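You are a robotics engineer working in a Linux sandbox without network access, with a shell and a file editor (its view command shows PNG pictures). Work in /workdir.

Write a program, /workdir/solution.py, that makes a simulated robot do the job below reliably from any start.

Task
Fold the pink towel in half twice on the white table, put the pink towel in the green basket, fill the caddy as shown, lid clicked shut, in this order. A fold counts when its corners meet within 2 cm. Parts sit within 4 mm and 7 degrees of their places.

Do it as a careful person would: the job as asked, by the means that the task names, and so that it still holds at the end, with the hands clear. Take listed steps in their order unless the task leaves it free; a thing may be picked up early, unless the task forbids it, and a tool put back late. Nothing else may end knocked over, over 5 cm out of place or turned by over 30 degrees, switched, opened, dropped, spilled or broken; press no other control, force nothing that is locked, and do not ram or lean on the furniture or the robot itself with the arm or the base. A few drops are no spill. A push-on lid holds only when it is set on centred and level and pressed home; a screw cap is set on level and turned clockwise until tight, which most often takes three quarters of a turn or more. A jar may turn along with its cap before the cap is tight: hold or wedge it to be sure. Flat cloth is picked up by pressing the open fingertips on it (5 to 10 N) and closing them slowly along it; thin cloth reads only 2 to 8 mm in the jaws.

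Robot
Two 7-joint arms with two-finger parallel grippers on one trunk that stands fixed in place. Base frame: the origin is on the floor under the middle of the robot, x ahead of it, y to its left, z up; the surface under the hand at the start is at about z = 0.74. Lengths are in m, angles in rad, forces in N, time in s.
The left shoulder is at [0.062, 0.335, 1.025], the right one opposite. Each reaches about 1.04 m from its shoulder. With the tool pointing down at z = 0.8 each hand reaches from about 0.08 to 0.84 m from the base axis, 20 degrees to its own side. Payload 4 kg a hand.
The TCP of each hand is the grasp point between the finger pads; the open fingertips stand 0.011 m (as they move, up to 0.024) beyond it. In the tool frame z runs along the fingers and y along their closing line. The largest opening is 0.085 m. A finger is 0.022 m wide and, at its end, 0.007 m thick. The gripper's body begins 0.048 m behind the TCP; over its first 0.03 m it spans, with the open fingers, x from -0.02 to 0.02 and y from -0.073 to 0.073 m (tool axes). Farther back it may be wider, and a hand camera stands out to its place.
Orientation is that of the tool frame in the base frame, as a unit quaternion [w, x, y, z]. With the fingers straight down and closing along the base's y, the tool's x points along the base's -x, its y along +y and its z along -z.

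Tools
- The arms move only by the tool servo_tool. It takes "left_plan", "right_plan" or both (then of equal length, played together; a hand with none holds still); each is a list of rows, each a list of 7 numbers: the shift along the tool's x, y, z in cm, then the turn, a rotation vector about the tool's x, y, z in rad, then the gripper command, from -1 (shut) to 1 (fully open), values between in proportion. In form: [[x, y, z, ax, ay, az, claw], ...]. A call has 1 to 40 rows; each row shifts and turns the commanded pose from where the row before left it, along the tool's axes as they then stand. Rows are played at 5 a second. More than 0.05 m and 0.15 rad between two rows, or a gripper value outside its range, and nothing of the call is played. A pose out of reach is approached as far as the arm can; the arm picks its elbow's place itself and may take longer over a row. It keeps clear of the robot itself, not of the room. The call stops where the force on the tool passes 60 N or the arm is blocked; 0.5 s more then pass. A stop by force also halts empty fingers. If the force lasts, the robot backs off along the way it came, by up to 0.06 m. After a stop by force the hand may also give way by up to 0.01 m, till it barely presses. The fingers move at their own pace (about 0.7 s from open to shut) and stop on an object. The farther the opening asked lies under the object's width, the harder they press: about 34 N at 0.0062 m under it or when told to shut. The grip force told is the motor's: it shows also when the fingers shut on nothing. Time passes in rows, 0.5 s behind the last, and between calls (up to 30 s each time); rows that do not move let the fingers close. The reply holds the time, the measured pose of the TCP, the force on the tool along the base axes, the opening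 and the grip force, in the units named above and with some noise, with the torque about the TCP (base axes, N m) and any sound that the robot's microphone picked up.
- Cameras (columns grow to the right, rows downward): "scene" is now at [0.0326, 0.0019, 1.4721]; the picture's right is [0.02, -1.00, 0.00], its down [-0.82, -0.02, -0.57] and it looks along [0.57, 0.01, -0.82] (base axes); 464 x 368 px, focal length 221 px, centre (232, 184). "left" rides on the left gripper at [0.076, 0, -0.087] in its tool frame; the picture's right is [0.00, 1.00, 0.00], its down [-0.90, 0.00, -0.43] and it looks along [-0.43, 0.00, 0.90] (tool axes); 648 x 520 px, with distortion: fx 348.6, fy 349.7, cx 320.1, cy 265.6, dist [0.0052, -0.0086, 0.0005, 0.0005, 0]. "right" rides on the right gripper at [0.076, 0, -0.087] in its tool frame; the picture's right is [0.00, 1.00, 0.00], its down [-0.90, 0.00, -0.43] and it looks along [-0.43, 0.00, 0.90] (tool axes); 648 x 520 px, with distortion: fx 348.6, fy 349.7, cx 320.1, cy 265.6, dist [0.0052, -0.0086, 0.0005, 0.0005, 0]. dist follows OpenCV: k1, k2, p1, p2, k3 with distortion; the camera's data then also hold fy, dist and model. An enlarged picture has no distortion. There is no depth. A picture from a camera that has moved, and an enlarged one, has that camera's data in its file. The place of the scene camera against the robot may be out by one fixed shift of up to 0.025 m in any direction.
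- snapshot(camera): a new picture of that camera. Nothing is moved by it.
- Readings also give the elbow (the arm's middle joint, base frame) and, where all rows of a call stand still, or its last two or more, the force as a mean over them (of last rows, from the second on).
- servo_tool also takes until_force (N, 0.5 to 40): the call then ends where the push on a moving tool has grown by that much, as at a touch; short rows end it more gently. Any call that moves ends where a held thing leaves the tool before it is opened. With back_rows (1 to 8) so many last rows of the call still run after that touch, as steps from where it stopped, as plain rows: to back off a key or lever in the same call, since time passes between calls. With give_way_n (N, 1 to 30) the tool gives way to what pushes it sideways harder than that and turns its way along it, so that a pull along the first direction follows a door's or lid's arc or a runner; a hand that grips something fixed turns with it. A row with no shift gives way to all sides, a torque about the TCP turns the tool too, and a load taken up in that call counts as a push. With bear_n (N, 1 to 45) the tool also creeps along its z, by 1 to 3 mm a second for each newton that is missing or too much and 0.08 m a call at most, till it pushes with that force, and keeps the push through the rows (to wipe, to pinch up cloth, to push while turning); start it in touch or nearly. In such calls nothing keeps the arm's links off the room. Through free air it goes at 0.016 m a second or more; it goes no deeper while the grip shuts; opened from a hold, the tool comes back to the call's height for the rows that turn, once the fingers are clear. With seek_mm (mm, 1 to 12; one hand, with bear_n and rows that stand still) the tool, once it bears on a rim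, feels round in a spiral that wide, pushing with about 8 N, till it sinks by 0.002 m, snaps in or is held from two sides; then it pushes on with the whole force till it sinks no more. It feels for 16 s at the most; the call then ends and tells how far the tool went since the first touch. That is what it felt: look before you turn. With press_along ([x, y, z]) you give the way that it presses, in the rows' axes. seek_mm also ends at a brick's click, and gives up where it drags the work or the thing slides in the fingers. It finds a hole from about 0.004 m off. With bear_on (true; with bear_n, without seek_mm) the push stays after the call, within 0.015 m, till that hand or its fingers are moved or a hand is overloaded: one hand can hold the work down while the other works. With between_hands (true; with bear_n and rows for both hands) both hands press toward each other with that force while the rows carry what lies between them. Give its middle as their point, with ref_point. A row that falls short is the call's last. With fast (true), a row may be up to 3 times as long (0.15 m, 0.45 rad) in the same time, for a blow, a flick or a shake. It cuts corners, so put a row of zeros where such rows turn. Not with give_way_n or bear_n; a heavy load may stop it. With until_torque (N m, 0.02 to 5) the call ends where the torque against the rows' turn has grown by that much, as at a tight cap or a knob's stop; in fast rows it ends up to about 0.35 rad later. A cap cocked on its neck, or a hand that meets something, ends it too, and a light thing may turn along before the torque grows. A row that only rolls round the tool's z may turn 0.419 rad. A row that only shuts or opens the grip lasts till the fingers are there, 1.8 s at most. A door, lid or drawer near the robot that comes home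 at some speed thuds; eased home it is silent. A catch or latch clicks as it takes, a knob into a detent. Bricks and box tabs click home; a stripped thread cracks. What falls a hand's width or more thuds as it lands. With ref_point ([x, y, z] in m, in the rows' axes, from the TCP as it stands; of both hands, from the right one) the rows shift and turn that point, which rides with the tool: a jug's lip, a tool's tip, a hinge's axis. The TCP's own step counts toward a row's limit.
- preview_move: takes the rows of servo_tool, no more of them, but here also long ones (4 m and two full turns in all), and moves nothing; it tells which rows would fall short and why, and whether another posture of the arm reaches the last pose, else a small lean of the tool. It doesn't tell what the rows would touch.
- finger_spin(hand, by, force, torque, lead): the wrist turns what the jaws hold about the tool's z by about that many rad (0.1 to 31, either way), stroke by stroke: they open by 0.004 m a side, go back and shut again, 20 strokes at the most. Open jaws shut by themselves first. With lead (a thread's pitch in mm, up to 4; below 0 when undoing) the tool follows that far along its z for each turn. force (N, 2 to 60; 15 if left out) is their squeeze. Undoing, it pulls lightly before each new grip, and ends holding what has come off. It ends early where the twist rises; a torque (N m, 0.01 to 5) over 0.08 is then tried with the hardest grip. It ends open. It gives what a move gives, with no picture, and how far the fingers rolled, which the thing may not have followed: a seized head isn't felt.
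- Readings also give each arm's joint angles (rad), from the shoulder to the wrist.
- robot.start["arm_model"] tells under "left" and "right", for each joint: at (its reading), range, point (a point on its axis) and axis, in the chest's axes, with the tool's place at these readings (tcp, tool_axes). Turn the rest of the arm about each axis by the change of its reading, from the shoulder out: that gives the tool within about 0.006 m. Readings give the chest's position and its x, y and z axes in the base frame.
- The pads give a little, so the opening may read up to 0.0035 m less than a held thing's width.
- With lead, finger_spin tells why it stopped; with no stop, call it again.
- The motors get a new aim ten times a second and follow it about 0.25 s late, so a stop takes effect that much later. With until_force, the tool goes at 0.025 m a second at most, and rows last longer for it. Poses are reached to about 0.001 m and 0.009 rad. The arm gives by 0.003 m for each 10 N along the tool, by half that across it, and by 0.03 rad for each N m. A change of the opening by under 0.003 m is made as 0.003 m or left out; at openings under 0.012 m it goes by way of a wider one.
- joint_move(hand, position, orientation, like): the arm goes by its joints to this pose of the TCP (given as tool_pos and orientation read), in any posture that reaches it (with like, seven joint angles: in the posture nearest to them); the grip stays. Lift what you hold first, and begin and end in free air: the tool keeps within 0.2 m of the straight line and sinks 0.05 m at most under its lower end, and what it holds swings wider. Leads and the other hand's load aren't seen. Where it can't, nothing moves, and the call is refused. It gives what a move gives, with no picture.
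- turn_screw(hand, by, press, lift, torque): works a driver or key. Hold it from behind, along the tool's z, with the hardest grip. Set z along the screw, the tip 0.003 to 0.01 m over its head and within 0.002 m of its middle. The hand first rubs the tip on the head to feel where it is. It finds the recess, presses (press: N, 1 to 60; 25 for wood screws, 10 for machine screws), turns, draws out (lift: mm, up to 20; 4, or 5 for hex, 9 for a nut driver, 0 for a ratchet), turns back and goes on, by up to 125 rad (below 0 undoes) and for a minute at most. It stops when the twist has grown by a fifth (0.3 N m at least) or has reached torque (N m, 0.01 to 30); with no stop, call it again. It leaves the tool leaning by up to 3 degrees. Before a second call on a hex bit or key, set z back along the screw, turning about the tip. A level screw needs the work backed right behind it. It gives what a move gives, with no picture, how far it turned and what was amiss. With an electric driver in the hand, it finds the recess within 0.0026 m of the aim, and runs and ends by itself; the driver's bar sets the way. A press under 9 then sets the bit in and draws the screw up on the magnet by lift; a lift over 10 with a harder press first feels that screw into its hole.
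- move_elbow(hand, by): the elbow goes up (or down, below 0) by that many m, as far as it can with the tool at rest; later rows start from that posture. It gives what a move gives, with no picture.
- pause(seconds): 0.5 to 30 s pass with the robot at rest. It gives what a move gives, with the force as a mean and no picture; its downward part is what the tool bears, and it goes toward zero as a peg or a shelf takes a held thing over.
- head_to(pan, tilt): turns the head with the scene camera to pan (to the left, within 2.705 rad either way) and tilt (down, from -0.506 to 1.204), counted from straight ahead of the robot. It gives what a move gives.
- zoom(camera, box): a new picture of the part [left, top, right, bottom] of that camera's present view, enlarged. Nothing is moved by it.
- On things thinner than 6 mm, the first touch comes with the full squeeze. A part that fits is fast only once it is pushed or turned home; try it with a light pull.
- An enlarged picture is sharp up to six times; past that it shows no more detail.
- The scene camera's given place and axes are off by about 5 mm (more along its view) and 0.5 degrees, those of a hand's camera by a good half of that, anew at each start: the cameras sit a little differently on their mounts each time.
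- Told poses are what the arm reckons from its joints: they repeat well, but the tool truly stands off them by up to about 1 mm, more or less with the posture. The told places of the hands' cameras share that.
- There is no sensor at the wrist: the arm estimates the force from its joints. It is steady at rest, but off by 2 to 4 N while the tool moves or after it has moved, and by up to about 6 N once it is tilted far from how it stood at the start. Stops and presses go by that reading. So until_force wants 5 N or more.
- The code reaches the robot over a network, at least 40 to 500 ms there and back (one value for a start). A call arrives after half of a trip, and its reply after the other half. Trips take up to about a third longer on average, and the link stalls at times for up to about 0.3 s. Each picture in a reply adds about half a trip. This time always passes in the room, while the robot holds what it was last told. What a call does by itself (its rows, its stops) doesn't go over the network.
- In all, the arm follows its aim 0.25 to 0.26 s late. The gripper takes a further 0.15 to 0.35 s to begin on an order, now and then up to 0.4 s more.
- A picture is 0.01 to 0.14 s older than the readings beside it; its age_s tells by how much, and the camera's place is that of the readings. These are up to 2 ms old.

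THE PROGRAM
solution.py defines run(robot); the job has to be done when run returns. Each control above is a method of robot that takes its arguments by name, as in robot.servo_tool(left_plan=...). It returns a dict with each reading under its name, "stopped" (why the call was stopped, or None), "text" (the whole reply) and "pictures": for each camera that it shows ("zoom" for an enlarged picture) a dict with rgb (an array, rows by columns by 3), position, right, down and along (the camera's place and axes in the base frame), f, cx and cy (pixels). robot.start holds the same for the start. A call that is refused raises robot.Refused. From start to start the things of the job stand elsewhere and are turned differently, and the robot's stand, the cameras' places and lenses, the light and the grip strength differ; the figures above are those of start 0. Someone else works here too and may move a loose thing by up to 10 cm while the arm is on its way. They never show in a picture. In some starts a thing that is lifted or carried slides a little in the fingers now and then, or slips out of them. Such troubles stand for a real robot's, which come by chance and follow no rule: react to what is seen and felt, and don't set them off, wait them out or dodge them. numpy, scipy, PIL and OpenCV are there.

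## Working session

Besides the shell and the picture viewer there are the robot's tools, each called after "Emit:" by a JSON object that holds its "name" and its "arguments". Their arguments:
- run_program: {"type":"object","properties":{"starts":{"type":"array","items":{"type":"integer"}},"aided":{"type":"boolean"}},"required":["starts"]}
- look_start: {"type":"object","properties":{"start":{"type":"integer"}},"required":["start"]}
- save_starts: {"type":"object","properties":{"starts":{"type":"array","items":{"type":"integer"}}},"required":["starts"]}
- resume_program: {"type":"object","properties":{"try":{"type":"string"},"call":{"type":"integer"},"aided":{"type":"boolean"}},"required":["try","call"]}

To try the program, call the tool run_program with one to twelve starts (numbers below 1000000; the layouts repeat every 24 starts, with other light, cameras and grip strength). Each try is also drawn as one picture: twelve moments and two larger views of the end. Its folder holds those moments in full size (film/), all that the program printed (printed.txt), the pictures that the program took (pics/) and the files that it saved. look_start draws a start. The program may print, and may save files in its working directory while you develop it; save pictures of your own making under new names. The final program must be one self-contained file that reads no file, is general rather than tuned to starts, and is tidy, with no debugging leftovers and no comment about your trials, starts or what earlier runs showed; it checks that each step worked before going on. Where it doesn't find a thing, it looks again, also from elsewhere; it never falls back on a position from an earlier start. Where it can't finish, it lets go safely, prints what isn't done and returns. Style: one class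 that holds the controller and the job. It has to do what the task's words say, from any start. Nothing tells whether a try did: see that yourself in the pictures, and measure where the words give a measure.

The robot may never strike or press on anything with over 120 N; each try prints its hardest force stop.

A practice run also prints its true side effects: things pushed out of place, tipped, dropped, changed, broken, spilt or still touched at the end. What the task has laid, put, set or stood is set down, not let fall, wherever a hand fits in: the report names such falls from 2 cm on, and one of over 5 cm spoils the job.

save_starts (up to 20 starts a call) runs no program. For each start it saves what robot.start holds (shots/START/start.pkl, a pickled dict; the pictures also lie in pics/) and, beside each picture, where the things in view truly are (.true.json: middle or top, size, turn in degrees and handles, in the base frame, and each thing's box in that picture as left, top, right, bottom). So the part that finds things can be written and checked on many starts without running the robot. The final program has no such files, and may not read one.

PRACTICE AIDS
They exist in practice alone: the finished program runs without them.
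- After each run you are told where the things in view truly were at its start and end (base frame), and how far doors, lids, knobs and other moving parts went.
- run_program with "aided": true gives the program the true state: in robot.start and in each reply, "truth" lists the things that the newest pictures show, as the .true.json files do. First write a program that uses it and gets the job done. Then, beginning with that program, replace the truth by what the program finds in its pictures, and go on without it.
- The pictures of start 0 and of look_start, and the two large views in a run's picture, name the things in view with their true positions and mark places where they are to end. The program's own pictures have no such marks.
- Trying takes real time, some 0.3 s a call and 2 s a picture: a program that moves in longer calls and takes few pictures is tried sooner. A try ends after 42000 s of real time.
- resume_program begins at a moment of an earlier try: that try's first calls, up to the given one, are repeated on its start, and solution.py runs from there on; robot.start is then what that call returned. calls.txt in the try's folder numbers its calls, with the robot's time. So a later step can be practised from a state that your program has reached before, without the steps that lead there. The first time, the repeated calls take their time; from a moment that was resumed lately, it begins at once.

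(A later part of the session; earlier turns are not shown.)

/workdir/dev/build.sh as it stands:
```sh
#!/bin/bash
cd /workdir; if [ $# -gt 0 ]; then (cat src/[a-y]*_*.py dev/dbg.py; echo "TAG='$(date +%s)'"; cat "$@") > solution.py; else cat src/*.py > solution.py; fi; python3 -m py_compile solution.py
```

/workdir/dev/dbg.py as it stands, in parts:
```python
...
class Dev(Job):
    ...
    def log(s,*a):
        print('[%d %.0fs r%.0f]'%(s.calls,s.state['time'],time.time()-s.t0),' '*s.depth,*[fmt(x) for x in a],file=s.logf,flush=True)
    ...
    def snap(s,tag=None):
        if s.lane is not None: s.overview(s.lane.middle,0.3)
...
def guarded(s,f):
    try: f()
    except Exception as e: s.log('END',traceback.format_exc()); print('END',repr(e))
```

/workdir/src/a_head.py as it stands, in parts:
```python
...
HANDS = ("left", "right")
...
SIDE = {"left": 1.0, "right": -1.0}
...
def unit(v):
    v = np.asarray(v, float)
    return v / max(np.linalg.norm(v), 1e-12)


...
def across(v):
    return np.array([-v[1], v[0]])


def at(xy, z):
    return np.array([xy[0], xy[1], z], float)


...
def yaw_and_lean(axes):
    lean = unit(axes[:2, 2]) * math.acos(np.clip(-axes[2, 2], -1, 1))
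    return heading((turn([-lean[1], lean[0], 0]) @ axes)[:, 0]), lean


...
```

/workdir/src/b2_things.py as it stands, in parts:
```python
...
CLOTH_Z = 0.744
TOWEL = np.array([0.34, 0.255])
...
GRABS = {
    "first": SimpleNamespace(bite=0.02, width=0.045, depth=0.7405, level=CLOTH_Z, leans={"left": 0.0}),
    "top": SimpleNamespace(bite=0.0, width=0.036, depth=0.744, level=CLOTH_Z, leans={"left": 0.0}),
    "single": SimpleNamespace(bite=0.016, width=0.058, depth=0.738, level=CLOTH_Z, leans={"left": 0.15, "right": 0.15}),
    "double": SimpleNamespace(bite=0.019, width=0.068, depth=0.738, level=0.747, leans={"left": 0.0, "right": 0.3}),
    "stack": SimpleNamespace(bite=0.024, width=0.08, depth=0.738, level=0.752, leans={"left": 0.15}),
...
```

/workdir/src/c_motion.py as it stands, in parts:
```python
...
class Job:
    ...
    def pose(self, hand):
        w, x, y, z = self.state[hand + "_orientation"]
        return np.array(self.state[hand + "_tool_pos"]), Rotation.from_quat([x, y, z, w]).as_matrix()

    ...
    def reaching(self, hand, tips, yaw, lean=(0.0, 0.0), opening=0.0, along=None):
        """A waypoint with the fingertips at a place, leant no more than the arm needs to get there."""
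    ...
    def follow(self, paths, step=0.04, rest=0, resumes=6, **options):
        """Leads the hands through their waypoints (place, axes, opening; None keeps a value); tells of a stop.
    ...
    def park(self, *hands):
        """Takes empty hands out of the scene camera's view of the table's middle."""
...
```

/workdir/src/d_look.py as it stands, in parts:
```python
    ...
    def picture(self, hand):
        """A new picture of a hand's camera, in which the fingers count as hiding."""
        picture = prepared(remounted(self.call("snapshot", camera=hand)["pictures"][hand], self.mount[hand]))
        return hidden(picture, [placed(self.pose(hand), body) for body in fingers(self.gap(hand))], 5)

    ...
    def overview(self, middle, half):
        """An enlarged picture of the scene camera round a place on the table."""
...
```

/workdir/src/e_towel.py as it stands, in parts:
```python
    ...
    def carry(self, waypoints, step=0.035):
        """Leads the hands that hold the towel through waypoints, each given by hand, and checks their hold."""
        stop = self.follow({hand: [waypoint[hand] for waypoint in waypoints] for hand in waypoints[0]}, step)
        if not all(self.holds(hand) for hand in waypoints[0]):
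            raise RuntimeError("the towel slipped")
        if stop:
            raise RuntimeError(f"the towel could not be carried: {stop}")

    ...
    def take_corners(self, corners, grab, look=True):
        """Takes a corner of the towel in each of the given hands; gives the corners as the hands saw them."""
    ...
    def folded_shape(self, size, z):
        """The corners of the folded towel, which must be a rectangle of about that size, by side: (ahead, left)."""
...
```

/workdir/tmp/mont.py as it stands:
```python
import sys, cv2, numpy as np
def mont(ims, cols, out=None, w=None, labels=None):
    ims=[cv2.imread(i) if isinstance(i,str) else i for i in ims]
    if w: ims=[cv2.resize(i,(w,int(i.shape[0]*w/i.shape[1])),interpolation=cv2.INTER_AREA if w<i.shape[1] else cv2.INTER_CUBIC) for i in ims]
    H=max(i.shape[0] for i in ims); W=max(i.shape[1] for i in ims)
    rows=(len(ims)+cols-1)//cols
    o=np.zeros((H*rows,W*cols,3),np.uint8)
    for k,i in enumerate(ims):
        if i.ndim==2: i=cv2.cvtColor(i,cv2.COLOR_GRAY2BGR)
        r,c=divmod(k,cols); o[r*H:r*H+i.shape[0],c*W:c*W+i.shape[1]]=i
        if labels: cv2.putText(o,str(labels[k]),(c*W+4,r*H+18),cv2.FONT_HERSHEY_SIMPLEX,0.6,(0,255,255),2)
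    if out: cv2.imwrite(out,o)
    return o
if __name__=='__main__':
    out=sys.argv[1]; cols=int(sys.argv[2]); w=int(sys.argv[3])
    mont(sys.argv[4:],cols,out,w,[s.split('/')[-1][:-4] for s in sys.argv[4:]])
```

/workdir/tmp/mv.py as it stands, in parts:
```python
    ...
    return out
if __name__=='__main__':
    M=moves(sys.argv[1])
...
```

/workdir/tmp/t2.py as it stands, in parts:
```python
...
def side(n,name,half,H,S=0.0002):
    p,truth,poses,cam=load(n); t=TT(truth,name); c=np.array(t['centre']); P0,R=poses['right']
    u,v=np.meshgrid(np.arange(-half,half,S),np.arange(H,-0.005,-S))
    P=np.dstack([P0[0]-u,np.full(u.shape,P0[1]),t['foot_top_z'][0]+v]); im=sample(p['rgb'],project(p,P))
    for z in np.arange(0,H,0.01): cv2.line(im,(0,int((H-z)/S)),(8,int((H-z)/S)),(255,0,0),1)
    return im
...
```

View /workdir/tmp/m.png

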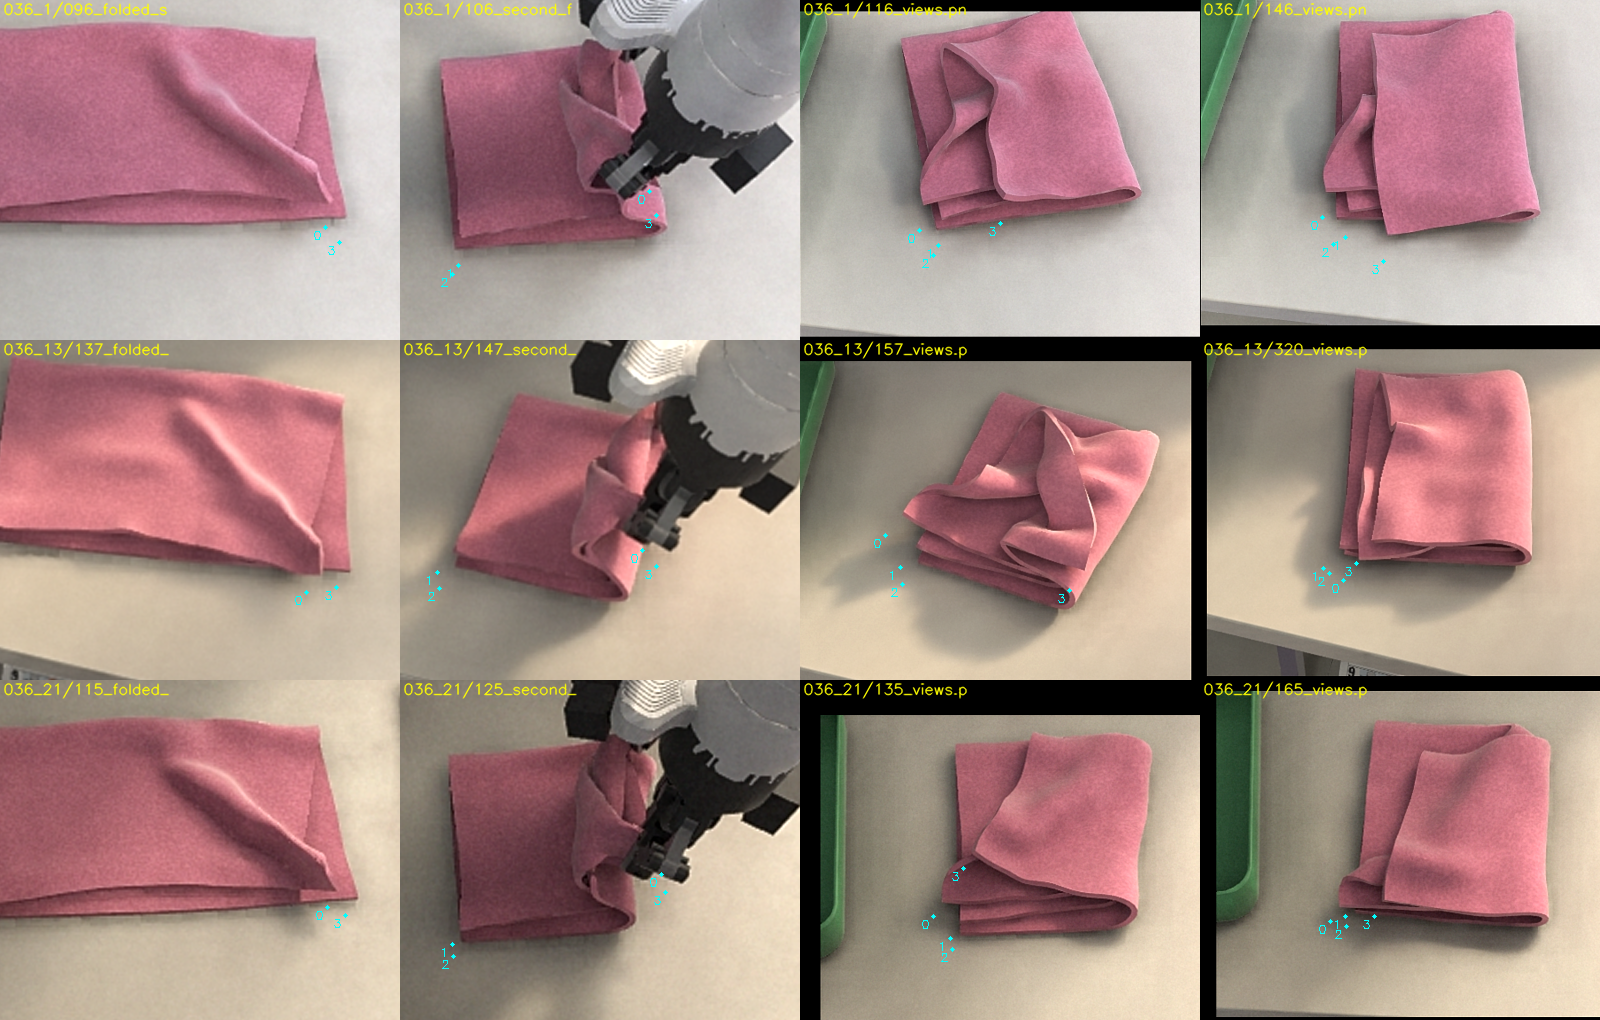

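```bash
cd /workdir
cat dev/h7.py; echo ----; cat dev/h3.py | head -40; ls runs | tail -30 | tr '\n' ' '; python3 -c "import mujoco" ; which gcc cc g++ clang; python3 -c "import numba"; cat src/d_look.py
```

```text
RUN=int(os.getcwd().split('/')[-1].split('_')[0]) if os.getcwd().split('/')[-1][:3].isdigit() else 0
def K(s): return np.array(s.known['pink towel']['own_corners'])
def name_corners(s):
    c=K(s); o=np.argsort(-c[:,1]); l=sorted(o[:2],key=lambda i:c[i,2]); r=sorted(o[2:],key=lambda i:c[i,2])
    s.ids=[l[0],l[1],r[1],r[0]]
def report(s,tag):
    c=K(s)[s.ids]; s.log('##',tag,'A',c[0],'D C B',*[((x-c[0])*1000).round() for x in c[1:]],'spread %.0f'%(1000*max(math.dist(a[:2],b[:2]) for a in c for b in c)))
    return c
def nudge(s,hand,spot,by,yaw,width=0.036,force=6,lift=0.012,look=True):
    axes=tool_axes(yaw)
    P=lambda xy,z,o:s.reaching(hand,at(xy,z),yaw,opening=o)
    s.follow({hand:[P(spot,0.82,width),P(spot,0.795,width)]})
    s.follow({hand:[P(spot,0.742,width)]},step=0.004,until_force=force)
    z=s.tips(hand)[2]
    s.gather([hand],width); s.log('pinched z',z,'gap',s.gap(hand),s.state[hand+'_force'])
    if look: s.overview(spot+[.06,-.03],0.14); report(s,'pinched')
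    s.follow({hand:[P(spot+0.2*by,z+lift,0.),P(spot+by,z+lift,0.),P(spot+by,z+0.005,0.)]},step=0.01)
    if look: s.overview(spot+[.06,-.03],0.14); report(s,'pulled')
    s.follow({hand:[P(spot+by,z+0.006,width*0.5),P(spot+by,z+0.008,width+0.006)]},rest=2)
    s.follow({hand:[P(spot+by,z+0.07,width+0.006)]},step=0.02)
def views(s,tag,hand='left'):
    c=K(s)[s.ids]; t=at(c[0][:2]+[0.03,-0.02],0.755)
    s.look(hand,t,0.24,math.pi/2,0.0); return report(s,tag)
def run(robot):
    s=Dev(robot)
    s.lane=SimpleNamespace(left=.2035,right=-.205,front=.395,middle=np.array([.545,.0335])); s.basket=(np.array([.505,.336]),np.array([.218,.247]),.07); s.scene_shift=np.array([.003,.006])
    def go():
        s.snap(); name_corners(s); report(s,'fold1')
        s.second_fold(); s.park(*HANDS); s.overview(s.lane.middle+[0,.04],0.17); report(s,'fold2')
        for i in range(3):
            c=views(s,'view','right')
            by=(c[:3,:2].mean(0)-c[3,:2])
            if np.linalg.norm(by)<0.006: break
            nudge(s,'right',c[3,:2]+[0.026,-0.02],by,math.pi/2)
        views(s,'end','right'); s.park(*HANDS); s.overview(s.lane.middle+[0,.04],0.17)
    guarded(s,go)
----
RUN=int(os.getcwd().split('/')[-1].split('_')[0]) if os.getcwd().split('/')[-1][:3].isdigit() else 0
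def run(robot):
    s=Dev(robot); s.log('cwd',os.getcwd(),RUN)
    s.lane=SimpleNamespace(left=.2035,right=-.205,front=.395,middle=np.array([.545,.0335])); s.basket=(np.array([.505,.336]),np.array([.218,.247]),.07); s.scene_shift=np.array([.003,.006])
    def state(tag):
        o,cs=towel_in(s.overview(s.lane.middle+[0,.04],0.17),s.lane.middle,0.3,0.755); K=np.array(s.T('pink towel')['own_corners'])
        q=(o-box[0])@turn([0,0,box[2]])[:2,:2]; near=q[(q[:,0]>-.07)&(q[:,0]<-.04)]; far=q[(q[:,0]>.04)&(q[:,0]<.07)]
        s.log(tag,'near',near[:,1].min(),near[:,1].max(),'far',far[:,1].min(),far[:,1].max(),'SPREAD',max(np.linalg.norm((a-b)[:2]) for a in K for b in K))
    def A(end,h,hend):
        s.facing = {"left": math.pi, "right": 0.0}
        s.take_corners({"left": s.box_corner(box, 1, -1), "right": s.box_corner(box, -1, -1)}, GRABS["double"])
        flip(end,h,hend)
    def B(end,h,hend,w=0.055,out=0.01):
        over=across(way(box[2])); f=way(box[2]); G={}
        for hand,a in (('left',1),('right',-1)):
            c=s.box_corner(box,a,-1).tip+(0.006 if a>0 else 0)*over
            tips=at(c-a*0.024*f+(w/2-out)*over,0.739+0.003*(a<0)); axes=tool_axes(box[2]+(a<0)*math.pi,0.07*over+(0.3*f if a<0 else 0))
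            G[hand]=(tips-fingertip(w)*axes[:,2],axes,w)
            s.swing(hand,G[hand][0]+at(0.05*a*f,0.09),axes)
        s.follow({k:[(g[0]+0.09*UP,g[1],w),(g[0]+0.035*UP,g[1],w)] for k,g in G.items()})
        s.follow({k:[g] for k,g in G.items()},step=0.005,until_force=14)
        st={k:s.pose(k) for k in G}; ops=[*np.arange(w-0.005,0.011,-0.005),0.,0.,0.]; P={k:[] for k in G}
        for k,(pl,ax) in st.items():
            for lag,o in zip([w,w]+ops,ops): P[k].append((pl-(fingertip(lag)-fingertip(w))*ax[:,2]+at(over*(0.35*(w-lag)+1e-4*len(P[k])),0),None,o))
        s.follow(P,rest=2); s.log('gaps',[s.gap(k) for k in G],[s.tips(k) for k in G]); s.picture('right'); state('pinched')
        flip(end,h,hend)
    def flip(end,h,hend):
        starts = {hand: (s.tips(hand), *yaw_and_lean(s.pose(hand)[1])) for hand in HANDS}
        over = across(way(box[2]))
        s.carry([{hand: s.reaching(hand, tips + at(along * over, up), yaw, lean) for hand, (tips, yaw, lean) in starts.items()}
                    for along, up in ((0.012, 0.6*h), (0.05, h), (0.1, 0.95*h), (end - 0.015, hend+0.006), (end, hend))], 0.02)
        state('held')
        s.follow({hand: [(s.pose(hand)[0] + 0.002 * UP, None, 0.045)] for hand in HANDS}, rest=2)
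        state('open')
        s.follow({hand: [s.reaching(hand, s.tips(hand) + at(along * over, up), *starts[hand][1:], 0.045) for along, up in ((0.0, 0.03), (0.0, 0.08))] for hand in HANDS}, step=0.015)
        s.park(*HANDS); state('end')
    box=s.folded_shape(TOWEL * [0.5, 1], CLOTH_Z + 0.004)[0]; state('start')
    V=[lambda:A(0.151,0.058,0.036),lambda:B(0.158,0.07,0.03)]
    guarded(s,V[(RUN-27)%len(V)])
028_start9 029_start9 030_start9 031_start9 032_start9 033_start0 033_start13 033_start18 033_start20 033_start23 033_start4 033_start5 033_start9 034_start9 035_start1 035_start13 035_start17 035_start2 035_start21 035_start22 035_start7 035_start8 036_start1 036_start13 036_start17 036_start2 036_start21 036_start22 036_start7 036_start8     # ------------------------------------------------------------------ looking

    def picture(self, hand):
        """A new picture of a hand's camera, in which the fingers count as hiding."""
        picture = prepared(remounted(self.call("snapshot", camera=hand)["pictures"][hand], self.mount[hand]))
        return hidden(picture, [placed(self.pose(hand), body) for body in fingers(self.gap(hand))], 5)

    def look(self, hand, target, distance, yaw, pitch=0.25):
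        """A picture of a place from above, which shows it just over the fingers."""
        axes = tool_axes(yaw, pitch * way(yaw))
        tips = target - axes @ (CAMERA_PLACE + distance * np.array([-0.3, 0, 0.954]) - [0, 0, fingertip(FULL_OPENING)])
        place, axes, opening = self.reaching(hand, tips, yaw, pitch * way(yaw), FULL_OPENING)
        self.swing(hand, place, axes, opening)
        if np.linalg.norm(place - self.pose(hand)[0]) > 0.01:
            self.move(hand, place, axes)
        return self.picture(hand)

    def turn_head(self, target):
        sight = at(target, TABLE_Z) - self.scene["position"]
        self.call("head_to", pan=heading(sight), tilt=min(math.atan2(-sight[2], np.linalg.norm(sight[:2])), 1.2))
        self.scene = prepared(self.call("snapshot", camera="scene")["pictures"]["scene"])

    def overview(self, middle, half):
        """An enlarged picture of the scene camera round a place on the table."""
        target = at(middle - self.scene_shift, TABLE_Z)
        size = np.array(self.scene["open"].shape[::-1])
        reach = size * min(self.scene["f"] * half / np.linalg.norm(target - self.scene["position"]) / size[1], 0.5)
        centre = np.clip(project(self.scene, [target])[0], reach, size - reach)
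        zoom = self.call("zoom", camera="scene", box=[*map(float, centre - reach), *map(float, centre + reach)])
        picture = prepared(zoom["pictures"]["zoom"])
        return {**picture, "position": picture["position"] + at(self.scene_shift, 0)}

    def sight(self, colour, middle, half, least):
        """About where the largest patch of a colour lies; the head turns further till it sees one, then a hand looks."""
        for aside in (0.0, 0.3, -0.3, None):
            if aside is None:
                picture = self.look("left" if middle[1] > 0.1 else "right", at(middle, TABLE_Z), 0.5, 0.0)
            else:
                self.turn_head(middle + [0, aside])
                picture = self.overview(middle, max(half))
            found = patches(picture, colour, middle, half, TABLE_Z + 0.02, 0.003)
            if found and area(found[0][0]) > least:
                return bounding_box(found[0][0])[0]
        raise RuntimeError(f"nothing {colour} is to be seen on the table")

    def find_basket(self, near):
        """Notes the middle, size and yaw of the basket's rim."""
        for yaw in (0.0, -0.7, 0.7, 0.0):
            found = patches(self.look("left", at(near, RIM_Z), 0.4, yaw), "green", near, 0.3, RIM_Z, 0.002)
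            if found:
                near, size, _ = self.basket = bounding_box(found[0][0])
                if size.min() > 0.19 and found[0][1].mean() > 0.8:
                    return
        raise RuntimeError("the green basket is not to be found")

    def find_parts(self, keys, near, half):
        """Notes where parts stand near a place, looking from more sides while one is missing."""
        pictures, missing = [], list(keys)
        for yaws in ((0.0, 1.2), (-1.2,), (0.6,)):
            pictures += [self.look("right", at(near, TRAY_Z + 0.03), 0.4, yaw) for yaw in yaws]
            for key in list(missing):
                pose, belief = find_part(PARTS[key], pictures, near, half)
                if belief > 0.25:
                    self.loose[key] = (pose[0], self.tray[1]) if self.tray and PARTS[key].nestle else pose
                    missing.remove(key)
            if not missing:
                break
        return missing

    def survey(self):
        """Finds the basket, the tray and the parts, and the lane between them in which the towel is folded."""
        self.park(*HANDS)
        near = self.sight("green", np.array([0.5, 0.25]), (0.3, 0.6), 0.01)
        dish = self.sight("blue", near - [0.04, 0.6], (0.15, 0.4), 0.0012)
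        self.find_basket(near)
        if "dish" in self.find_parts(PARTS, dish + [0.095, -0.02], (0.17, 0.24)):
            raise RuntimeError("the soap dish is not to be found")
        yaw = wrap(heading(self.loose["dish"][1][:, 0]) + math.pi / 2, math.pi) - math.pi / 2
        self.tray = standing(placed(standing(self.loose["dish"][0], 0, yaw), at(-DISH_ON_TRAY, 0)), TABLE_Z, yaw)
        self.mark_lane()
        self.caddy_spot = np.array([max(self.lane.front + 0.07, 0.41), self.tray[0][1] - 0.34])
        self.turn_head(self.lane.middle)

    def mark_lane(self):
        middle, size, yaw = self.basket
        rim = placed(standing(middle, 0, yaw), block((-size[0] / 2, size[0] / 2), [-size[1] / 2], [0]))
        edge = placed(self.tray, block([-TRAY[0] / 2], (-TRAY[1] / 2, TRAY[1] / 6), [0]))
        left, right = rim[:, 1].min(), edge[:, 1].max()
        front = max(middle[0] - size[0] / 2, 0.29)
        self.lane = SimpleNamespace(left=left, right=right, front=front,
                                    middle=np.array([front + 0.15, max(left - 0.2, (left + right) / 2 - 0.012)]))
which: no gcc in (/usr/local/sbin:/usr/local/bin:/usr/sbin:/usr/bin:/sbin:/bin)
which: no cc in (/usr/local/sbin:/usr/local/bin:/usr/sbin:/usr/bin:/sbin:/bin)
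which: no g++ in (/usr/local/sbin:/usr/local/bin:/usr/sbin:/usr/bin:/sbin:/bin)
which: no clang in (/usr/local/sbin:/usr/local/bin:/usr/sbin:/usr/bin:/sbin:/bin)
Traceback (most recent call last):
  File "<string>", line 1, in <module>
    import numba
ModuleNotFoundError: No module named 'numba'
```

```bash
cd /workdir && python3 -c "import mujoco; print(mujoco.__version__)"; nproc; free -g | head -2
```

```text
3.10.0
2
               total        used        free      shared  buff/cache   available
Mem:               3           0           3           0           0           3
```

```bash
cd /workdir && cat > dev/h9.py <<'E'
RUN=int(os.getcwd().split('/')[-1].split('_')[0]) if os.getcwd().split('/')[-1][:3].isdigit() else 0
def K(s): return np.array(s.known['pink towel']['own_corners'])
def name_corners(s):
    c=K(s); o=np.argsort(-c[:,1]); l=sorted(o[:2],key=lambda i:c[i,2]); r=sorted(o[2:],key=lambda i:c[i,2])
    s.ids=[l[0],l[1],r[1],r[0]]
def report(s,tag):
    s.overview(s.lane.middle+[-.03,.02],0.17)
    c=K(s)[s.ids]; s.log('##',tag,'A',c[0],'D C B',*[((x-c[0])*1000).round() for x in c[1:]],'spread %.0f'%(1000*max(math.dist(a[:2],b[:2]) for a in c for b in c)),'tips',s.tips('right'))
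    return c
def twist(s,swing,zend):
    shape = s.folded_shape(TOWEL * [0.5, 1], CLOTH_Z + 0.004)
    s.facing = {"left": math.pi, "right": 0.0}
    s.take_corners({hand: shape[SIDE[hand], -1] for hand in HANDS}, GRABS["double"])
    st = {hand: (s.tips(hand), *yaw_and_lean(s.pose(hand)[1])) for hand in HANDS}
    over = unit(sum(side[1] * corner.tip for side, corner in shape.items()))
    def W(hand,along,z,share,opening=0.,apart=0.004):
        tips,yaw,lean=st[hand]
        if hand=='right': lean=lean+min(1,2*share)*(-0.3*across(over)-lean)
        return s.reaching(hand,at(tips[:2]+slid+along*over-apart*SIDE[hand]*across(over),z),yaw+SIDE[hand]*swing*share,lean,opening)
    slid=np.zeros(2)
    s.carry([{h:W(h,a,z,k) for h in HANDS} for a,z,k in ((0.015,.77,0),(.055,.8,.2),(.11,.815,.5))],0.02)
    c=report(s,'mid'); slid=c[:2,:2].mean(0)-shape[-1,1].tip; s.log('slid',slid)
    end=over@(shape[-1,1].tip-st['right'][0][:2])-0.014
    s.carry([{h:W(h,a,z,k) for h in HANDS} for a,z,k in ((end-.05,.805,.85),(end-.015,zend+.015,1),(end,zend,1))],0.015)
    report(s,'held'); s.picture('right')
    s.follow({h:[W(h,end,zend,1,.02),W(h,end,zend+.003,1,.05)] for h in HANDS},rest=2)
    report(s,'open'); s.picture('right')
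    s.follow({h:[W(h,end,zend+.08,1,.05,0.01)] for h in HANDS},step=0.015)
    s.picture('right')
    s.park(*HANDS); report(s,'end')
def run(robot):
    s=Dev(robot)
    s.lane=SimpleNamespace(left=.2035,right=-.205,front=.395,middle=np.array([.545,.0335])); s.basket=(np.array([.505,.336]),np.array([.218,.247]),.07); s.scene_shift=np.array([.003,.006])
    def go():
        s.snap(); name_corners(s); report(s,'fold1')
        twist(s,math.pi/2,0.762)
    guarded(s,go)
E
dev/build.sh dev/h9.py && python3 tmp/names.py
```

```text
undefined set()
unknown attrs set()
unused {'TAG', 'RUN', 'on_plane'} {'work'}
```

Emit:
{"name": "resume_program", "arguments": {"try": "026_start9", "call": 92, "aided": true}}

```text
start 9: the program ran to its end; ended at 270 s after 26 calls; force stops 0; side effects: none; picture: runs/037_start9/film.png
truly, at the start (base frame, m): pink towel middle [0.523, -0.013, 0.76], its own corners [[0.555, -0.006, 0.743], [0.455, 0.068, 0.746], [0.465, -0.153, 0.743], [0.629, -0.038, 0.806]], 37% lying open; white table top [0.78, -0.31, 0.74], turned -90.0 degrees; green basket top [0.505, 0.333, 0.744], turned -86.0 degrees; wash caddy middle [0.641, -0.076, 0.758], turned -145.0 degrees; blue soap dish middle [0.481, -0.28, 0.754], turned -103.0 degrees; yellow soap middle [0.456, -0.39, 0.757], turned -103.0 degrees; red tooth mug middle [0.676, -0.297, 0.788], turned -130.0 degrees; toothpaste tube middle [0.674, -0.391, 0.806], turned -39.0 degrees; wooden comb middle [0.6, -0.425, 0.819], turned -103.0 degrees; orange toothbrush middle [0.649, -0.452, 0.833], turned -103.0 degrees; soap dish lid middle [0.578, -0.294, 0.755], turned 168.0 degrees; grey toiletries tray middle [0.561, -0.355, 0.762], turned -103.0 degrees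; green basket middle [0.505, 0.333, 0.76], turned -86.0 degrees
truly, at the end (base frame, m): pink towel middle [0.529, 0.089, 0.753], its own corners [[0.436, 0.147, 0.745], [0.443, 0.119, 0.748], [0.444, 0.122, 0.743], [0.432, 0.123, 0.766]], 28% lying open; white table top [0.78, -0.31, 0.74], turned -90.0 degrees; green basket top [0.505, 0.333, 0.744], turned -86.0 degrees; wash caddy middle [0.466, -0.698, 0.758], turned -90.0 degrees; blue soap dish middle [0.481, -0.28, 0.754], turned -103.0 degrees; yellow soap middle [0.456, -0.39, 0.757], turned -103.0 degrees; red tooth mug middle [0.676, -0.297, 0.788], turned -130.0 degrees; toothpaste tube middle [0.674, -0.391, 0.806], turned -39.0 degrees; wooden comb middle [0.6, -0.425, 0.819], turned -103.0 degrees; orange toothbrush middle [0.649, -0.452, 0.833], turned -103.0 degrees; soap dish lid middle [0.578, -0.294, 0.755], turned 168.0 degrees; green basket middle [0.505, 0.333, 0.76], turned -86.0 degrees; grey toiletries tray middle [0.561, -0.355, 0.762], turned -103.0 degrees
```

```bash
cd /workdir; grep '##\|slid\|!!\|>' runs/037_start9/log.txt | cut -c1-200; ls runs/037_start9/my/*.png | tr '\n' ' '; python3 tmp/mont.py tmp/m.png 4 400 $(ls runs/037_start9/my/*.png | tail -8)
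```

```text
[3 225s r2]  ## fold1 A [0.454 0.147 0.743] D C B [0 -6 8] [14 -249 12] [21 -258 0] spread 259 tips [0.3803 -0.33 1.058]
[8 235s r15]   seen_anew left [0.6314 -0.1031] -> <tip=[0.6273 -0.098] inward=[-0.781 0.6246] angle=1.515 flaw=0.0002086>
[9 235s r17]   seen_anew right [0.473 -0.113] -> <tip=[0.4674 -0.1081] inward=[0.777 0.6295] angle=1.379 flaw=0.001567>
[12 245s r57]  take_corners {left:<tip=[0.6273 -0.098] inward=[-0.781 0.6246] angle=1.515 flaw=0.0002086> right:<tip=[0.4674 -0.1081] inward=[0.777 0.6295] angle=1.379 flaw=0.001567>} gaps (0.0068 0.0
[14 247s r77]  ## mid A [0.444 0.118 0.743] D C B [-1 -3 6] [21 -96 95] [25 -94 65] spread 98 tips [0.4884 0.0208 0.8116]
[14 247s r77]  slid [-0.0089 -0.0318]
[16 250s r97]  ## held A [0.444 0.123 0.743] D C B [0 -3 6] [19 -12 49] [26 -8 17] spread 27 tips [0.4802 0.1017 0.7645]
[19 253s r118]  ## open A [0.444 0.122 0.743] D C B [-1 -3 6] [16 -21 70] [18 -48 16] spread 51 tips [0.4666 0.1053 0.7612]
[26 269s r155]  ## end A [0.444 0.122 0.743] D C B [-1 -3 5] [-8 25 2] [-12 1 23] spread 29 tips [0.38 -0.3301 1.059]
runs/037_start9/my/002_snap.png runs/037_start9/my/003_report.png runs/037_start9/my/004_folded_shape.png runs/037_start9/my/008_seen_anew.png runs/037_start9/my/009_seen_anew.png runs/037_start9/my/014_report.png runs/037_start9/my/016_report.png runs/037_start9/my/017_twist.png runs/037_start9/my/019_report.png runs/037_start9/my/020_twist.png runs/037_start9/my/022_twist.png runs/037_start9/my/026_report.png 
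```

View /workdir/tmp/m.png

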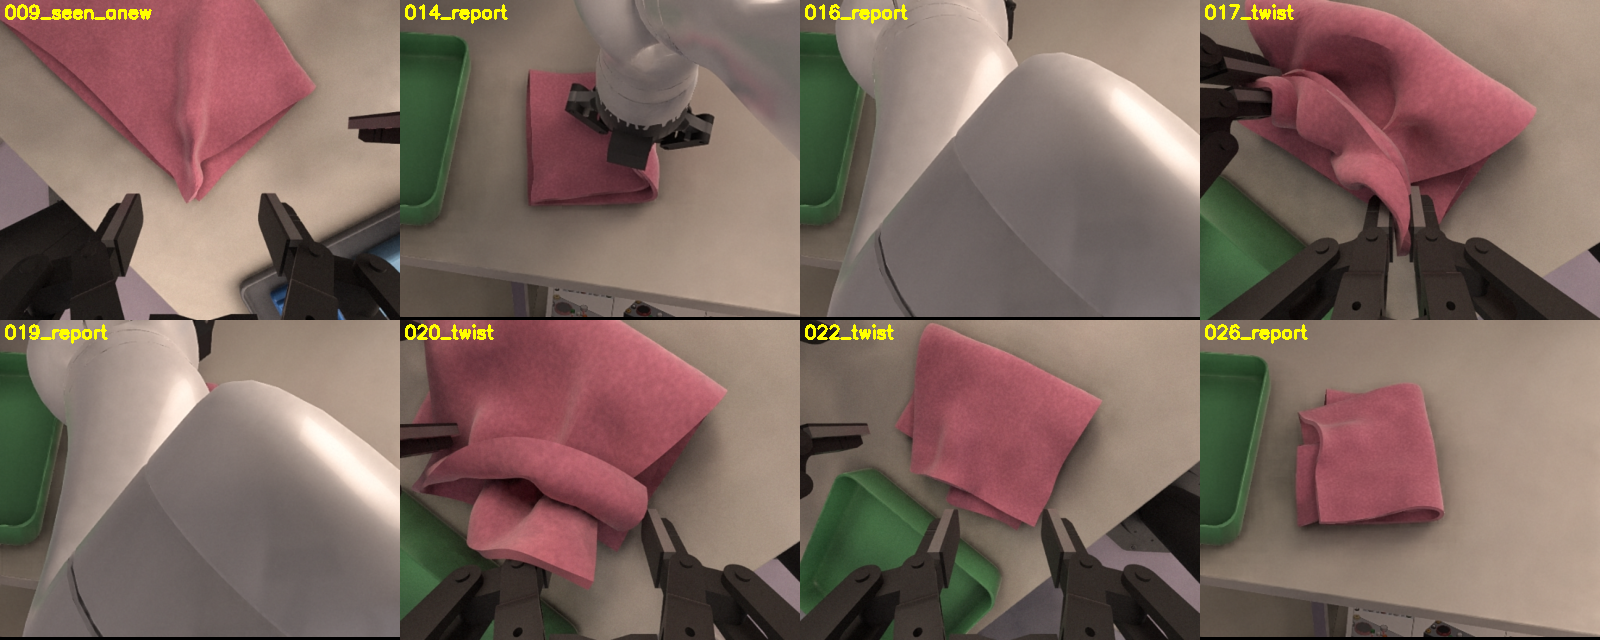

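```bash
mkdir -p /workdir/toy && cd /workdir/toy && cat > cloth.py <<'E'
import mujoco, numpy as np, cv2, math, time
from scipy.spatial.transform import Rotation as R
UP=np.array([0,0,1.])
def turn(v): return R.from_rotvec(v).as_matrix()
def tool_axes(yaw,lean=(0,0)): return turn([lean[1],-lean[0],0])@turn([0,0,yaw])@np.diag([1.,-1,-1])
def way(a): return np.array([math.cos(a),math.sin(a)])
def at(xy,z): return np.array([xy[0],xy[1],z],float)
def hand(n):
    f=''.join(f'''<body name="{n}{k}" gravcomp="1"><joint name="{n}{k}" type="slide" axis="0 {s} 0" damping="30" armature="0.3"/><geom type="box" size=".011 .0035 .03" pos="0 {s*.0035} -.03" mass=".05" friction="1.2" priority="1" condim="3" contype="2" conaffinity="0" solref="0.004 1"/></body>''' for k,s in (('a',1),('b',-1)))
    return f'''<body name="{n}m" mocap="true" pos="0 0 .5"/><body name="{n}" pos="0 0 .5" gravcomp="1"><freejoint/><inertial pos="0 0 0" mass="2" diaginertia=".02 .02 .02"/>{f}</body>'''
class Sim:
    def __init__(s,n=(13,10),young=3e3,mu=1.0,table=0.4,dt=0.002,mass=0.035,size=(.34,.255)):
        s.n=n; sp=(size[0]/(n[0]-1),size[1]/(n[1]-1))
        xml=f'''<mujoco><option timestep="{dt}" solver="CG" iterations="60" tolerance="1e-6" integrator="implicitfast" jacobian="sparse"/><size memory="100M"/><worldbody>
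<geom type="plane" size="1 1 .1" friction="{table}" priority="1" contype="1" conaffinity="0" solref="0.004 1"/>
<flexcomp name="t" type="grid" dim="2" count="{n[0]} {n[1]} 1" spacing="{sp[0]} {sp[1]} .01" radius=".003" mass="{mass}" pos="0 0 .003">
<contact selfcollide="auto" internal="false" friction="{mu}" contype="4" conaffinity="7" condim="3" solref="0.004 1"/><edge equality="true" solref="0.004 1"/>
<elasticity young="{young}" poisson="0" thickness="0.006" elastic2d="bend"/></flexcomp>{hand('L')}{hand('R')}</worldbody>
<equality><weld body1="Lm" body2="L" solref="0.01 1"/><weld body1="Rm" body2="R" solref="0.01 1"/></equality>
<actuator>{''.join(f'<position joint="{h}{k}" kp="4000" forcerange="-10 10"/>' for h in 'LR' for k in 'ab')}</actuator></mujoco>'''
        s.m=mujoco.MjModel.from_xml_string(xml); s.d=mujoco.MjData(s.m); s.nv=n[0]*n[1]
        s.v0=s.m.body('t_0').dofadr[0]; s.m.dof_damping[s.v0:s.v0+3*s.nv]=mass/s.nv*8
        mujoco.mj_forward(s.m,s.d); s.rest=s.V().copy(); s.cmd={}; s.frames=[]
        s.tri=s.m.flex_elem.reshape(-1,3)
        for h,y in (('L',.4),('R',-.4)): s.jump(h,np.array([0,y,.3]),0,(0,0),.05)
    def V(s): return s.d.flexvert_xpos.copy()
    def setV(s,V):
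        a=s.m.jnt_qposadr[s.m.body('t_0').jntadr[0]]; s.d.qpos[a:a+3*s.nv]=(V-s.rest).ravel(); s.d.qvel[:]=0; mujoco.mj_forward(s.m,s.d)
    def put(s,h,c):
        i=s.m.body(h+'m').mocapid[0]; x,y,z,w=R.from_matrix(tool_axes(c[3],c[4:6])).as_quat()
        s.d.mocap_pos[i]=c[:3]; s.d.mocap_quat[i]=[w,x,y,z]; k='LR'.index(h); s.d.ctrl[2*k:2*k+2]=c[6]/2
    def jump(s,h,p,yaw,lean,op):
        c=s.cmd[h]=np.array([*p,yaw,*lean,op]); s.put(h,c); a=s.m.jnt_qposadr[s.m.body(h).jntadr[0]]; i=s.m.body(h+'m').mocapid[0]
        s.d.qpos[a:a+9]=[*p,*s.d.mocap_quat[i],op/2,op/2]; mujoco.mj_forward(s.m,s.d)
    def go(s,T,**goals):
        n=max(1,int(T/0.01)); c0=dict(s.cmd); g={h:np.array([*v[0],v[1],*v[2],v[3]]) for h,v in goals.items()}
        for i in range(n):
            for h in g: s.put(h,c0[h]+(g[h]-c0[h])*(i+1)/n)
            mujoco.mj_step(s.m,s.d,int(round(0.01/s.m.opt.timestep)))
        s.cmd.update(g)
    def gap(s,h): return s.d.joint(h+'a').qpos[0]+s.d.joint(h+'b').qpos[0]
    def state(s): return s.d.qpos.copy(),dict(s.cmd)
    def load(s,st):
        s.d.qpos[:]=st[0]; s.d.qvel[:]=0; s.cmd=dict(st[1]); [s.put(h,c) for h,c in s.cmd.items()]; mujoco.mj_forward(s.m,s.d)
    def corners(s):
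        G=s.V().reshape(*s.n,3); return np.array([G[0,-1],G[-1,-1],G[-1,0],G[0,0]])
    def report(s):
        c=s.corners(); return 'A%s D%s C%s B%s spread %.0f'%(*[np.round(x*1000).astype(int).tolist() for x in (c[0],*(c[1:]-c[0]))],1000*max(math.dist(a[:2],b[:2]) for a in c for b in c))
    def draw(s,tag='',mid=(-.09,.02,.02),az=0.,el=.9,scale=1000,W=320,H=240):
        f=np.array([math.cos(az)*math.cos(el),math.sin(az)*math.cos(el),-math.sin(el)]); r=np.cross(f,UP); r/=np.linalg.norm(r); d=np.cross(f,r)
        Z=np.full((H,W),9.); im=np.full((H,W,3),225,np.uint8); Y,X=np.mgrid[:H,:W]
        def tri(P,col):
            q=np.column_stack([(P-mid)@r*scale+W/2,(P-mid)@d*scale+H/2]); z=(P-mid)@f
            x0,y0=np.maximum(q.min(0).astype(int),0); x1,y1=np.minimum(q.max(0).astype(int)+2,[W,H]); M=np.vstack([q.T,np.ones(3)])
            if x1<=x0 or y1<=y0 or abs(np.linalg.det(M))<1e-3: return
            b=np.linalg.inv(M)@np.stack([X[y0:y1,x0:x1].ravel(),Y[y0:y1,x0:x1].ravel(),np.ones((y1-y0)*(x1-x0))]); zz=(z@b).reshape(y1-y0,-1)
            k=(b.min(0)>=-1e-6).reshape(zz.shape)&(zz<Z[y0:y1,x0:x1]); Z[y0:y1,x0:x1][k]=zz[k]; im[y0:y1,x0:x1][k]=col
        V=s.V()
        for t in s.tri:
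            P=V[t]; n=np.cross(P[1]-P[0],P[2]-P[0]); n/=np.linalg.norm(n); sh=.45+.55*abs(n@np.array([-.3,.4,.866]))
            tri(P,np.array((160,120,250) if s.rest[t,0].mean()<0 else (250,170,120))*sh*(1 if n@f<0 else .8))
        for h in 'LR':
            for k in 'ab':
                g=s.m.body(h+k).geomadr[0]; P=s.d.geom_xpos[g]+np.array([[-.011,0,-.03],[.011,0,-.03],[.011,0,.03],[-.011,0,.03]])@s.d.geom_xmat[g].reshape(3,3).T
                tri(P[:3],(60,60,60)); tri(P[[0,2,3]],(60,60,60))
        E=(np.abs(cv2.Laplacian(np.minimum(Z,1),cv2.CV_64F))>0.004); im[E]=im[E]//2
        cv2.putText(im,tag,(3,12),0,.4,(0,0,0)); s.frames.append(im)
    def folded(s,skew=0.,dx=0.):
        V=s.rest.copy(); u=V[:,0].copy(); k=u>1e-6; V[k,0]=-u[k]+dx; V[k,2]=.0095+.012*np.exp(-(u[k]/.05)**2); V[k,1]+=skew*u[k]/.17; V[k,0]+=skew*V[k,1]/.17*np.minimum(1,u[k]/.1); V[abs(u)<1e-6,2]=.007
        s.setV(V); s.go(.6)
def sheet(frames,cols=5,name='/workdir/tmp/m.png'):
    fr=list(frames)+[np.zeros_like(frames[0])]*(-len(frames)%cols); cv2.imwrite(name,np.vstack([np.hstack(fr[i:i+cols]) for i in range(0,len(fr),cols)]))
if __name__=='__main__':
    F=[]
    for n,y in (((13,10),1e3),((13,10),5e3),((17,13),2e3),((17,13),1e4)):
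        s=Sim(n,y); t=time.time(); s.folded(); s.go(.4); print(n,y,time.time()-t,s.report(),s.V()[:,2].max(),s.d.ncon); s.draw(); s.draw(az=-1.57,el=.2); F+=s.frames
    sheet(F,4)
E
python3 cloth.py
```

```text
(13, 10) 1000.0 1.0313215255737305 A[-170, 127, 3] D[3, 0, 6] C[3, -255, 6] B[0, -255, 0] spread 255 0.014685666110038288 100
(13, 10) 5000.0 0.9967167377471924 A[-170, 127, 3] D[3, 1, 6] C[2, -254, 6] B[0, -255, 0] spread 256 0.014711180179963115 100
(17, 13) 2000.0 1.7254226207733154 A[-170, 127, 3] D[4, 1, 6] C[3, -254, 6] B[0, -255, 0] spread 256 0.014169473788951885 100
(17, 13) 10000.0 1.8444430828094482 A[-170, 127, 3] D[3, 2, 6] C[0, -253, 6] B[0, -255, 0] spread 257 0.013953918792203146 100
```

```bash
cd /workdir/toy && grep -h TOWEL ../runs/037_start9/log.txt | cut -c1-200; cat > ops.py <<'E'
from cloth import *
def grab(s,hs,w=.068,bite=.019,lean=None,z=0.0005):
    """hs: hand -> (tip, inward heading)"""
    G={h:(np.array(t[:2])+bite*way(a),a,(lean or {}).get(h,0)*way(a)) for h,(t,a) in hs.items()}
    for h,(p,a,l) in G.items(): s.jump(h,at(p,.045),a,l,w)
    P=lambda zz,o:{h:(at(p,zz+.011*np.linalg.norm(l)),a,l,o) for h,(p,a,l) in G.items()}
    s.go(.4,**P(z,w)); s.go(1.4,**P(z,0.)); s.go(.2)
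    return G
def flip(s,swing=0.,D=.083,zend=.03,rel='sweep',draw=False,pitch=0.,hi=.06):
    V=s.V().reshape(*s.n,3); far=V[s.n[0]//2,0]
    G=grab(s,{'R':(s.corners()[3],math.pi/4),'L':(far,3*math.pi/4)},lean={'R':.3})
    if draw: s.draw('grab %.1f'%(s.gap('R')*1e3))
    def W(y,z,k,o=0.):
        return {h:(at([p[0]+(.004 if h=='R' else -.004),y],z),a+(-1 if h=='R' else 1)*swing*k,l*(1-k*(swing>0))+[0,pitch*k],o) for h,(p,a,l) in G.items()}
    y0=G['R'][0][1]
    s.go(.4,**W(y0+.015,.03,0)); s.go(.5,**W(y0+.055,hi-.005,.2)); s.go(.5,**W(y0+.1,hi,.5))
    if draw: s.draw('mid')
    end=s.corners()[0,1]-D
    s.go(.8,**W(end-.015,zend+.012,1)); s.go(.3,**W(end,zend,1)); s.go(.3)
    if draw: s.draw('held'); print('held',s.report())
    if rel=='sweep':
        for a,u,o in ((.001,0,.014),(.02,0,.016),(.04,.005,.022),(.06,.015,.03)): s.go(.5,**W(end+a,zend+u,1,o))
        s.go(.6,**W(end+.06,.12,1,.03))
    else:
        s.go(.6,**W(end,zend,1,.05)); s.go(.3)
        if draw: s.draw('open')
        s.go(.7,**W(end,.12,1,.05))
    s.go(.6); s.draw('end'); return s.report()
E
cat > t1.py <<'E'
from ops import *
F=[]
for n,y in (((13,10),5e3),((17,13),5e3),((17,13),2e4)):
    s=Sim(n,y); s.folded(); st=s.state(); t=time.time()
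    print(n,y,'top',s.V()[:,2].max()); print('sweep',flip(s,draw=True)); s.draw(el=.15); s.load(st)
    print('twist',flip(s,math.pi/2,.014,.022,'open',True),time.time()-t); F+=s.frames
sheet(F)
E
python3 t1.py
```

```text
[2 225s r2]  TOWEL [0.468 -0.102 0.755] [0.454 0.141 0.751] [0.454 0.147 0.743] [0.475 -0.111 0.743] open 0.5 top 0.77 SPREAD 0.2589
[3 225s r2]  TOWEL [0.468 -0.102 0.755] [0.454 0.141 0.751] [0.454 0.147 0.743] [0.475 -0.111 0.743] open 0.5 top 0.77 SPREAD 0.2589
[4 225s r3]   TOWEL [0.468 -0.102 0.755] [0.454 0.141 0.751] [0.454 0.147 0.743] [0.475 -0.111 0.743] open 0.5 top 0.77 SPREAD 0.2589
[8 235s r15]    TOWEL [0.468 -0.102 0.755] [0.454 0.141 0.751] [0.454 0.147 0.743] [0.475 -0.111 0.743] open 0.5 top 0.77 SPREAD 0.2589
[9 235s r17]    TOWEL [0.468 -0.102 0.755] [0.454 0.141 0.751] [0.454 0.147 0.743] [0.475 -0.111 0.743] open 0.5 top 0.77 SPREAD 0.2589
[14 247s r77]  TOWEL [0.465 0.022 0.838] [0.443 0.115 0.749] [0.444 0.118 0.743] [0.469 0.024 0.808] open 0.27 top 0.849 SPREAD 0.09827
[16 250s r97]  TOWEL [0.463 0.111 0.792] [0.444 0.12 0.749] [0.444 0.123 0.743] [0.47 0.115 0.76] open 0.22 top 0.801 SPREAD 0.0272
[17 250s r101]  TOWEL [0.462 0.111 0.792] [0.444 0.12 0.749] [0.444 0.123 0.743] [0.47 0.115 0.76] open 0.22 top 0.801 SPREAD 0.0272
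[19 253s r118]  TOWEL [0.46 0.101 0.813] [0.443 0.119 0.749] [0.444 0.122 0.743] [0.462 0.074 0.759] open 0.25 top 0.814 SPREAD 0.05126
[20 253s r122]  TOWEL [0.46 0.101 0.813] [0.443 0.119 0.749] [0.444 0.122 0.743] [0.462 0.074 0.759] open 0.25 top 0.814 SPREAD 0.05126
[22 255s r134]  TOWEL [0.436 0.147 0.745] [0.443 0.119 0.748] [0.444 0.122 0.743] [0.432 0.123 0.766] open 0.28 top 0.789 SPREAD 0.02886
[26 269s r155]  TOWEL [0.436 0.147 0.745] [0.443 0.119 0.748] [0.444 0.122 0.743] [0.432 0.123 0.766] open 0.28 top 0.789 SPREAD 0.02886
(13, 10) 5000.0 top 0.014616483042930978
held A[-272, 149, 3] D[3, -2, 6] C[178, -188, 6] B[147, -208, 0] spread 259
sweep A[-261, 114, 3] D[-1, 1, 6] C[229, -93, 30] B[231, -105, 10] spread 255
held A[-294, 134, 3] D[7, -3, 6] C[230, -127, 6] B[200, -157, 0] spread 263
twist A[-267, 146, 3] D[2, 2, 6] C[214, -139, 6] B[212, -141, 0] spread 255 9.897988557815552
(17, 13) 5000.0 top 0.013871016526900516
held A[-263, 127, 3] D[-3, 33, 0] C[109, -86, 36] B[174, -186, 0] spread 282
sweep A[-249, 113, 3] D[-11, 31, 2] C[197, -116, 3] B[228, -114, 0] spread 280
held A[-259, 126, 3] D[-2, 32, 1] C[107, -6, 33] B[190, -140, 0] spread 259
twist A[-250, 114, 3] D[-23, 28, 0] C[197, -101, 0] B[238, -91, 0] spread 287 19.291885375976562
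(17, 13) 20000.0 top 0.014134200379892482
held A[-254, 235, 3] D[18, 40, 4] C[99, -148, 68] B[98, -150, 26] spread 206
sweep A[-223, 250, 3] D[5, 91, 0] C[67, -132, 61] B[170, -187, 15] spread 323
held A[-292, 196, 3] D[-18, 43, 1] C[145, -153, 0] B[205, -153, 0] spread 297
twist A[-287, 190, 3] D[-23, 47, 0] C[146, -143, 0] B[216, -136, 0] spread 301 13.900527954101562
```

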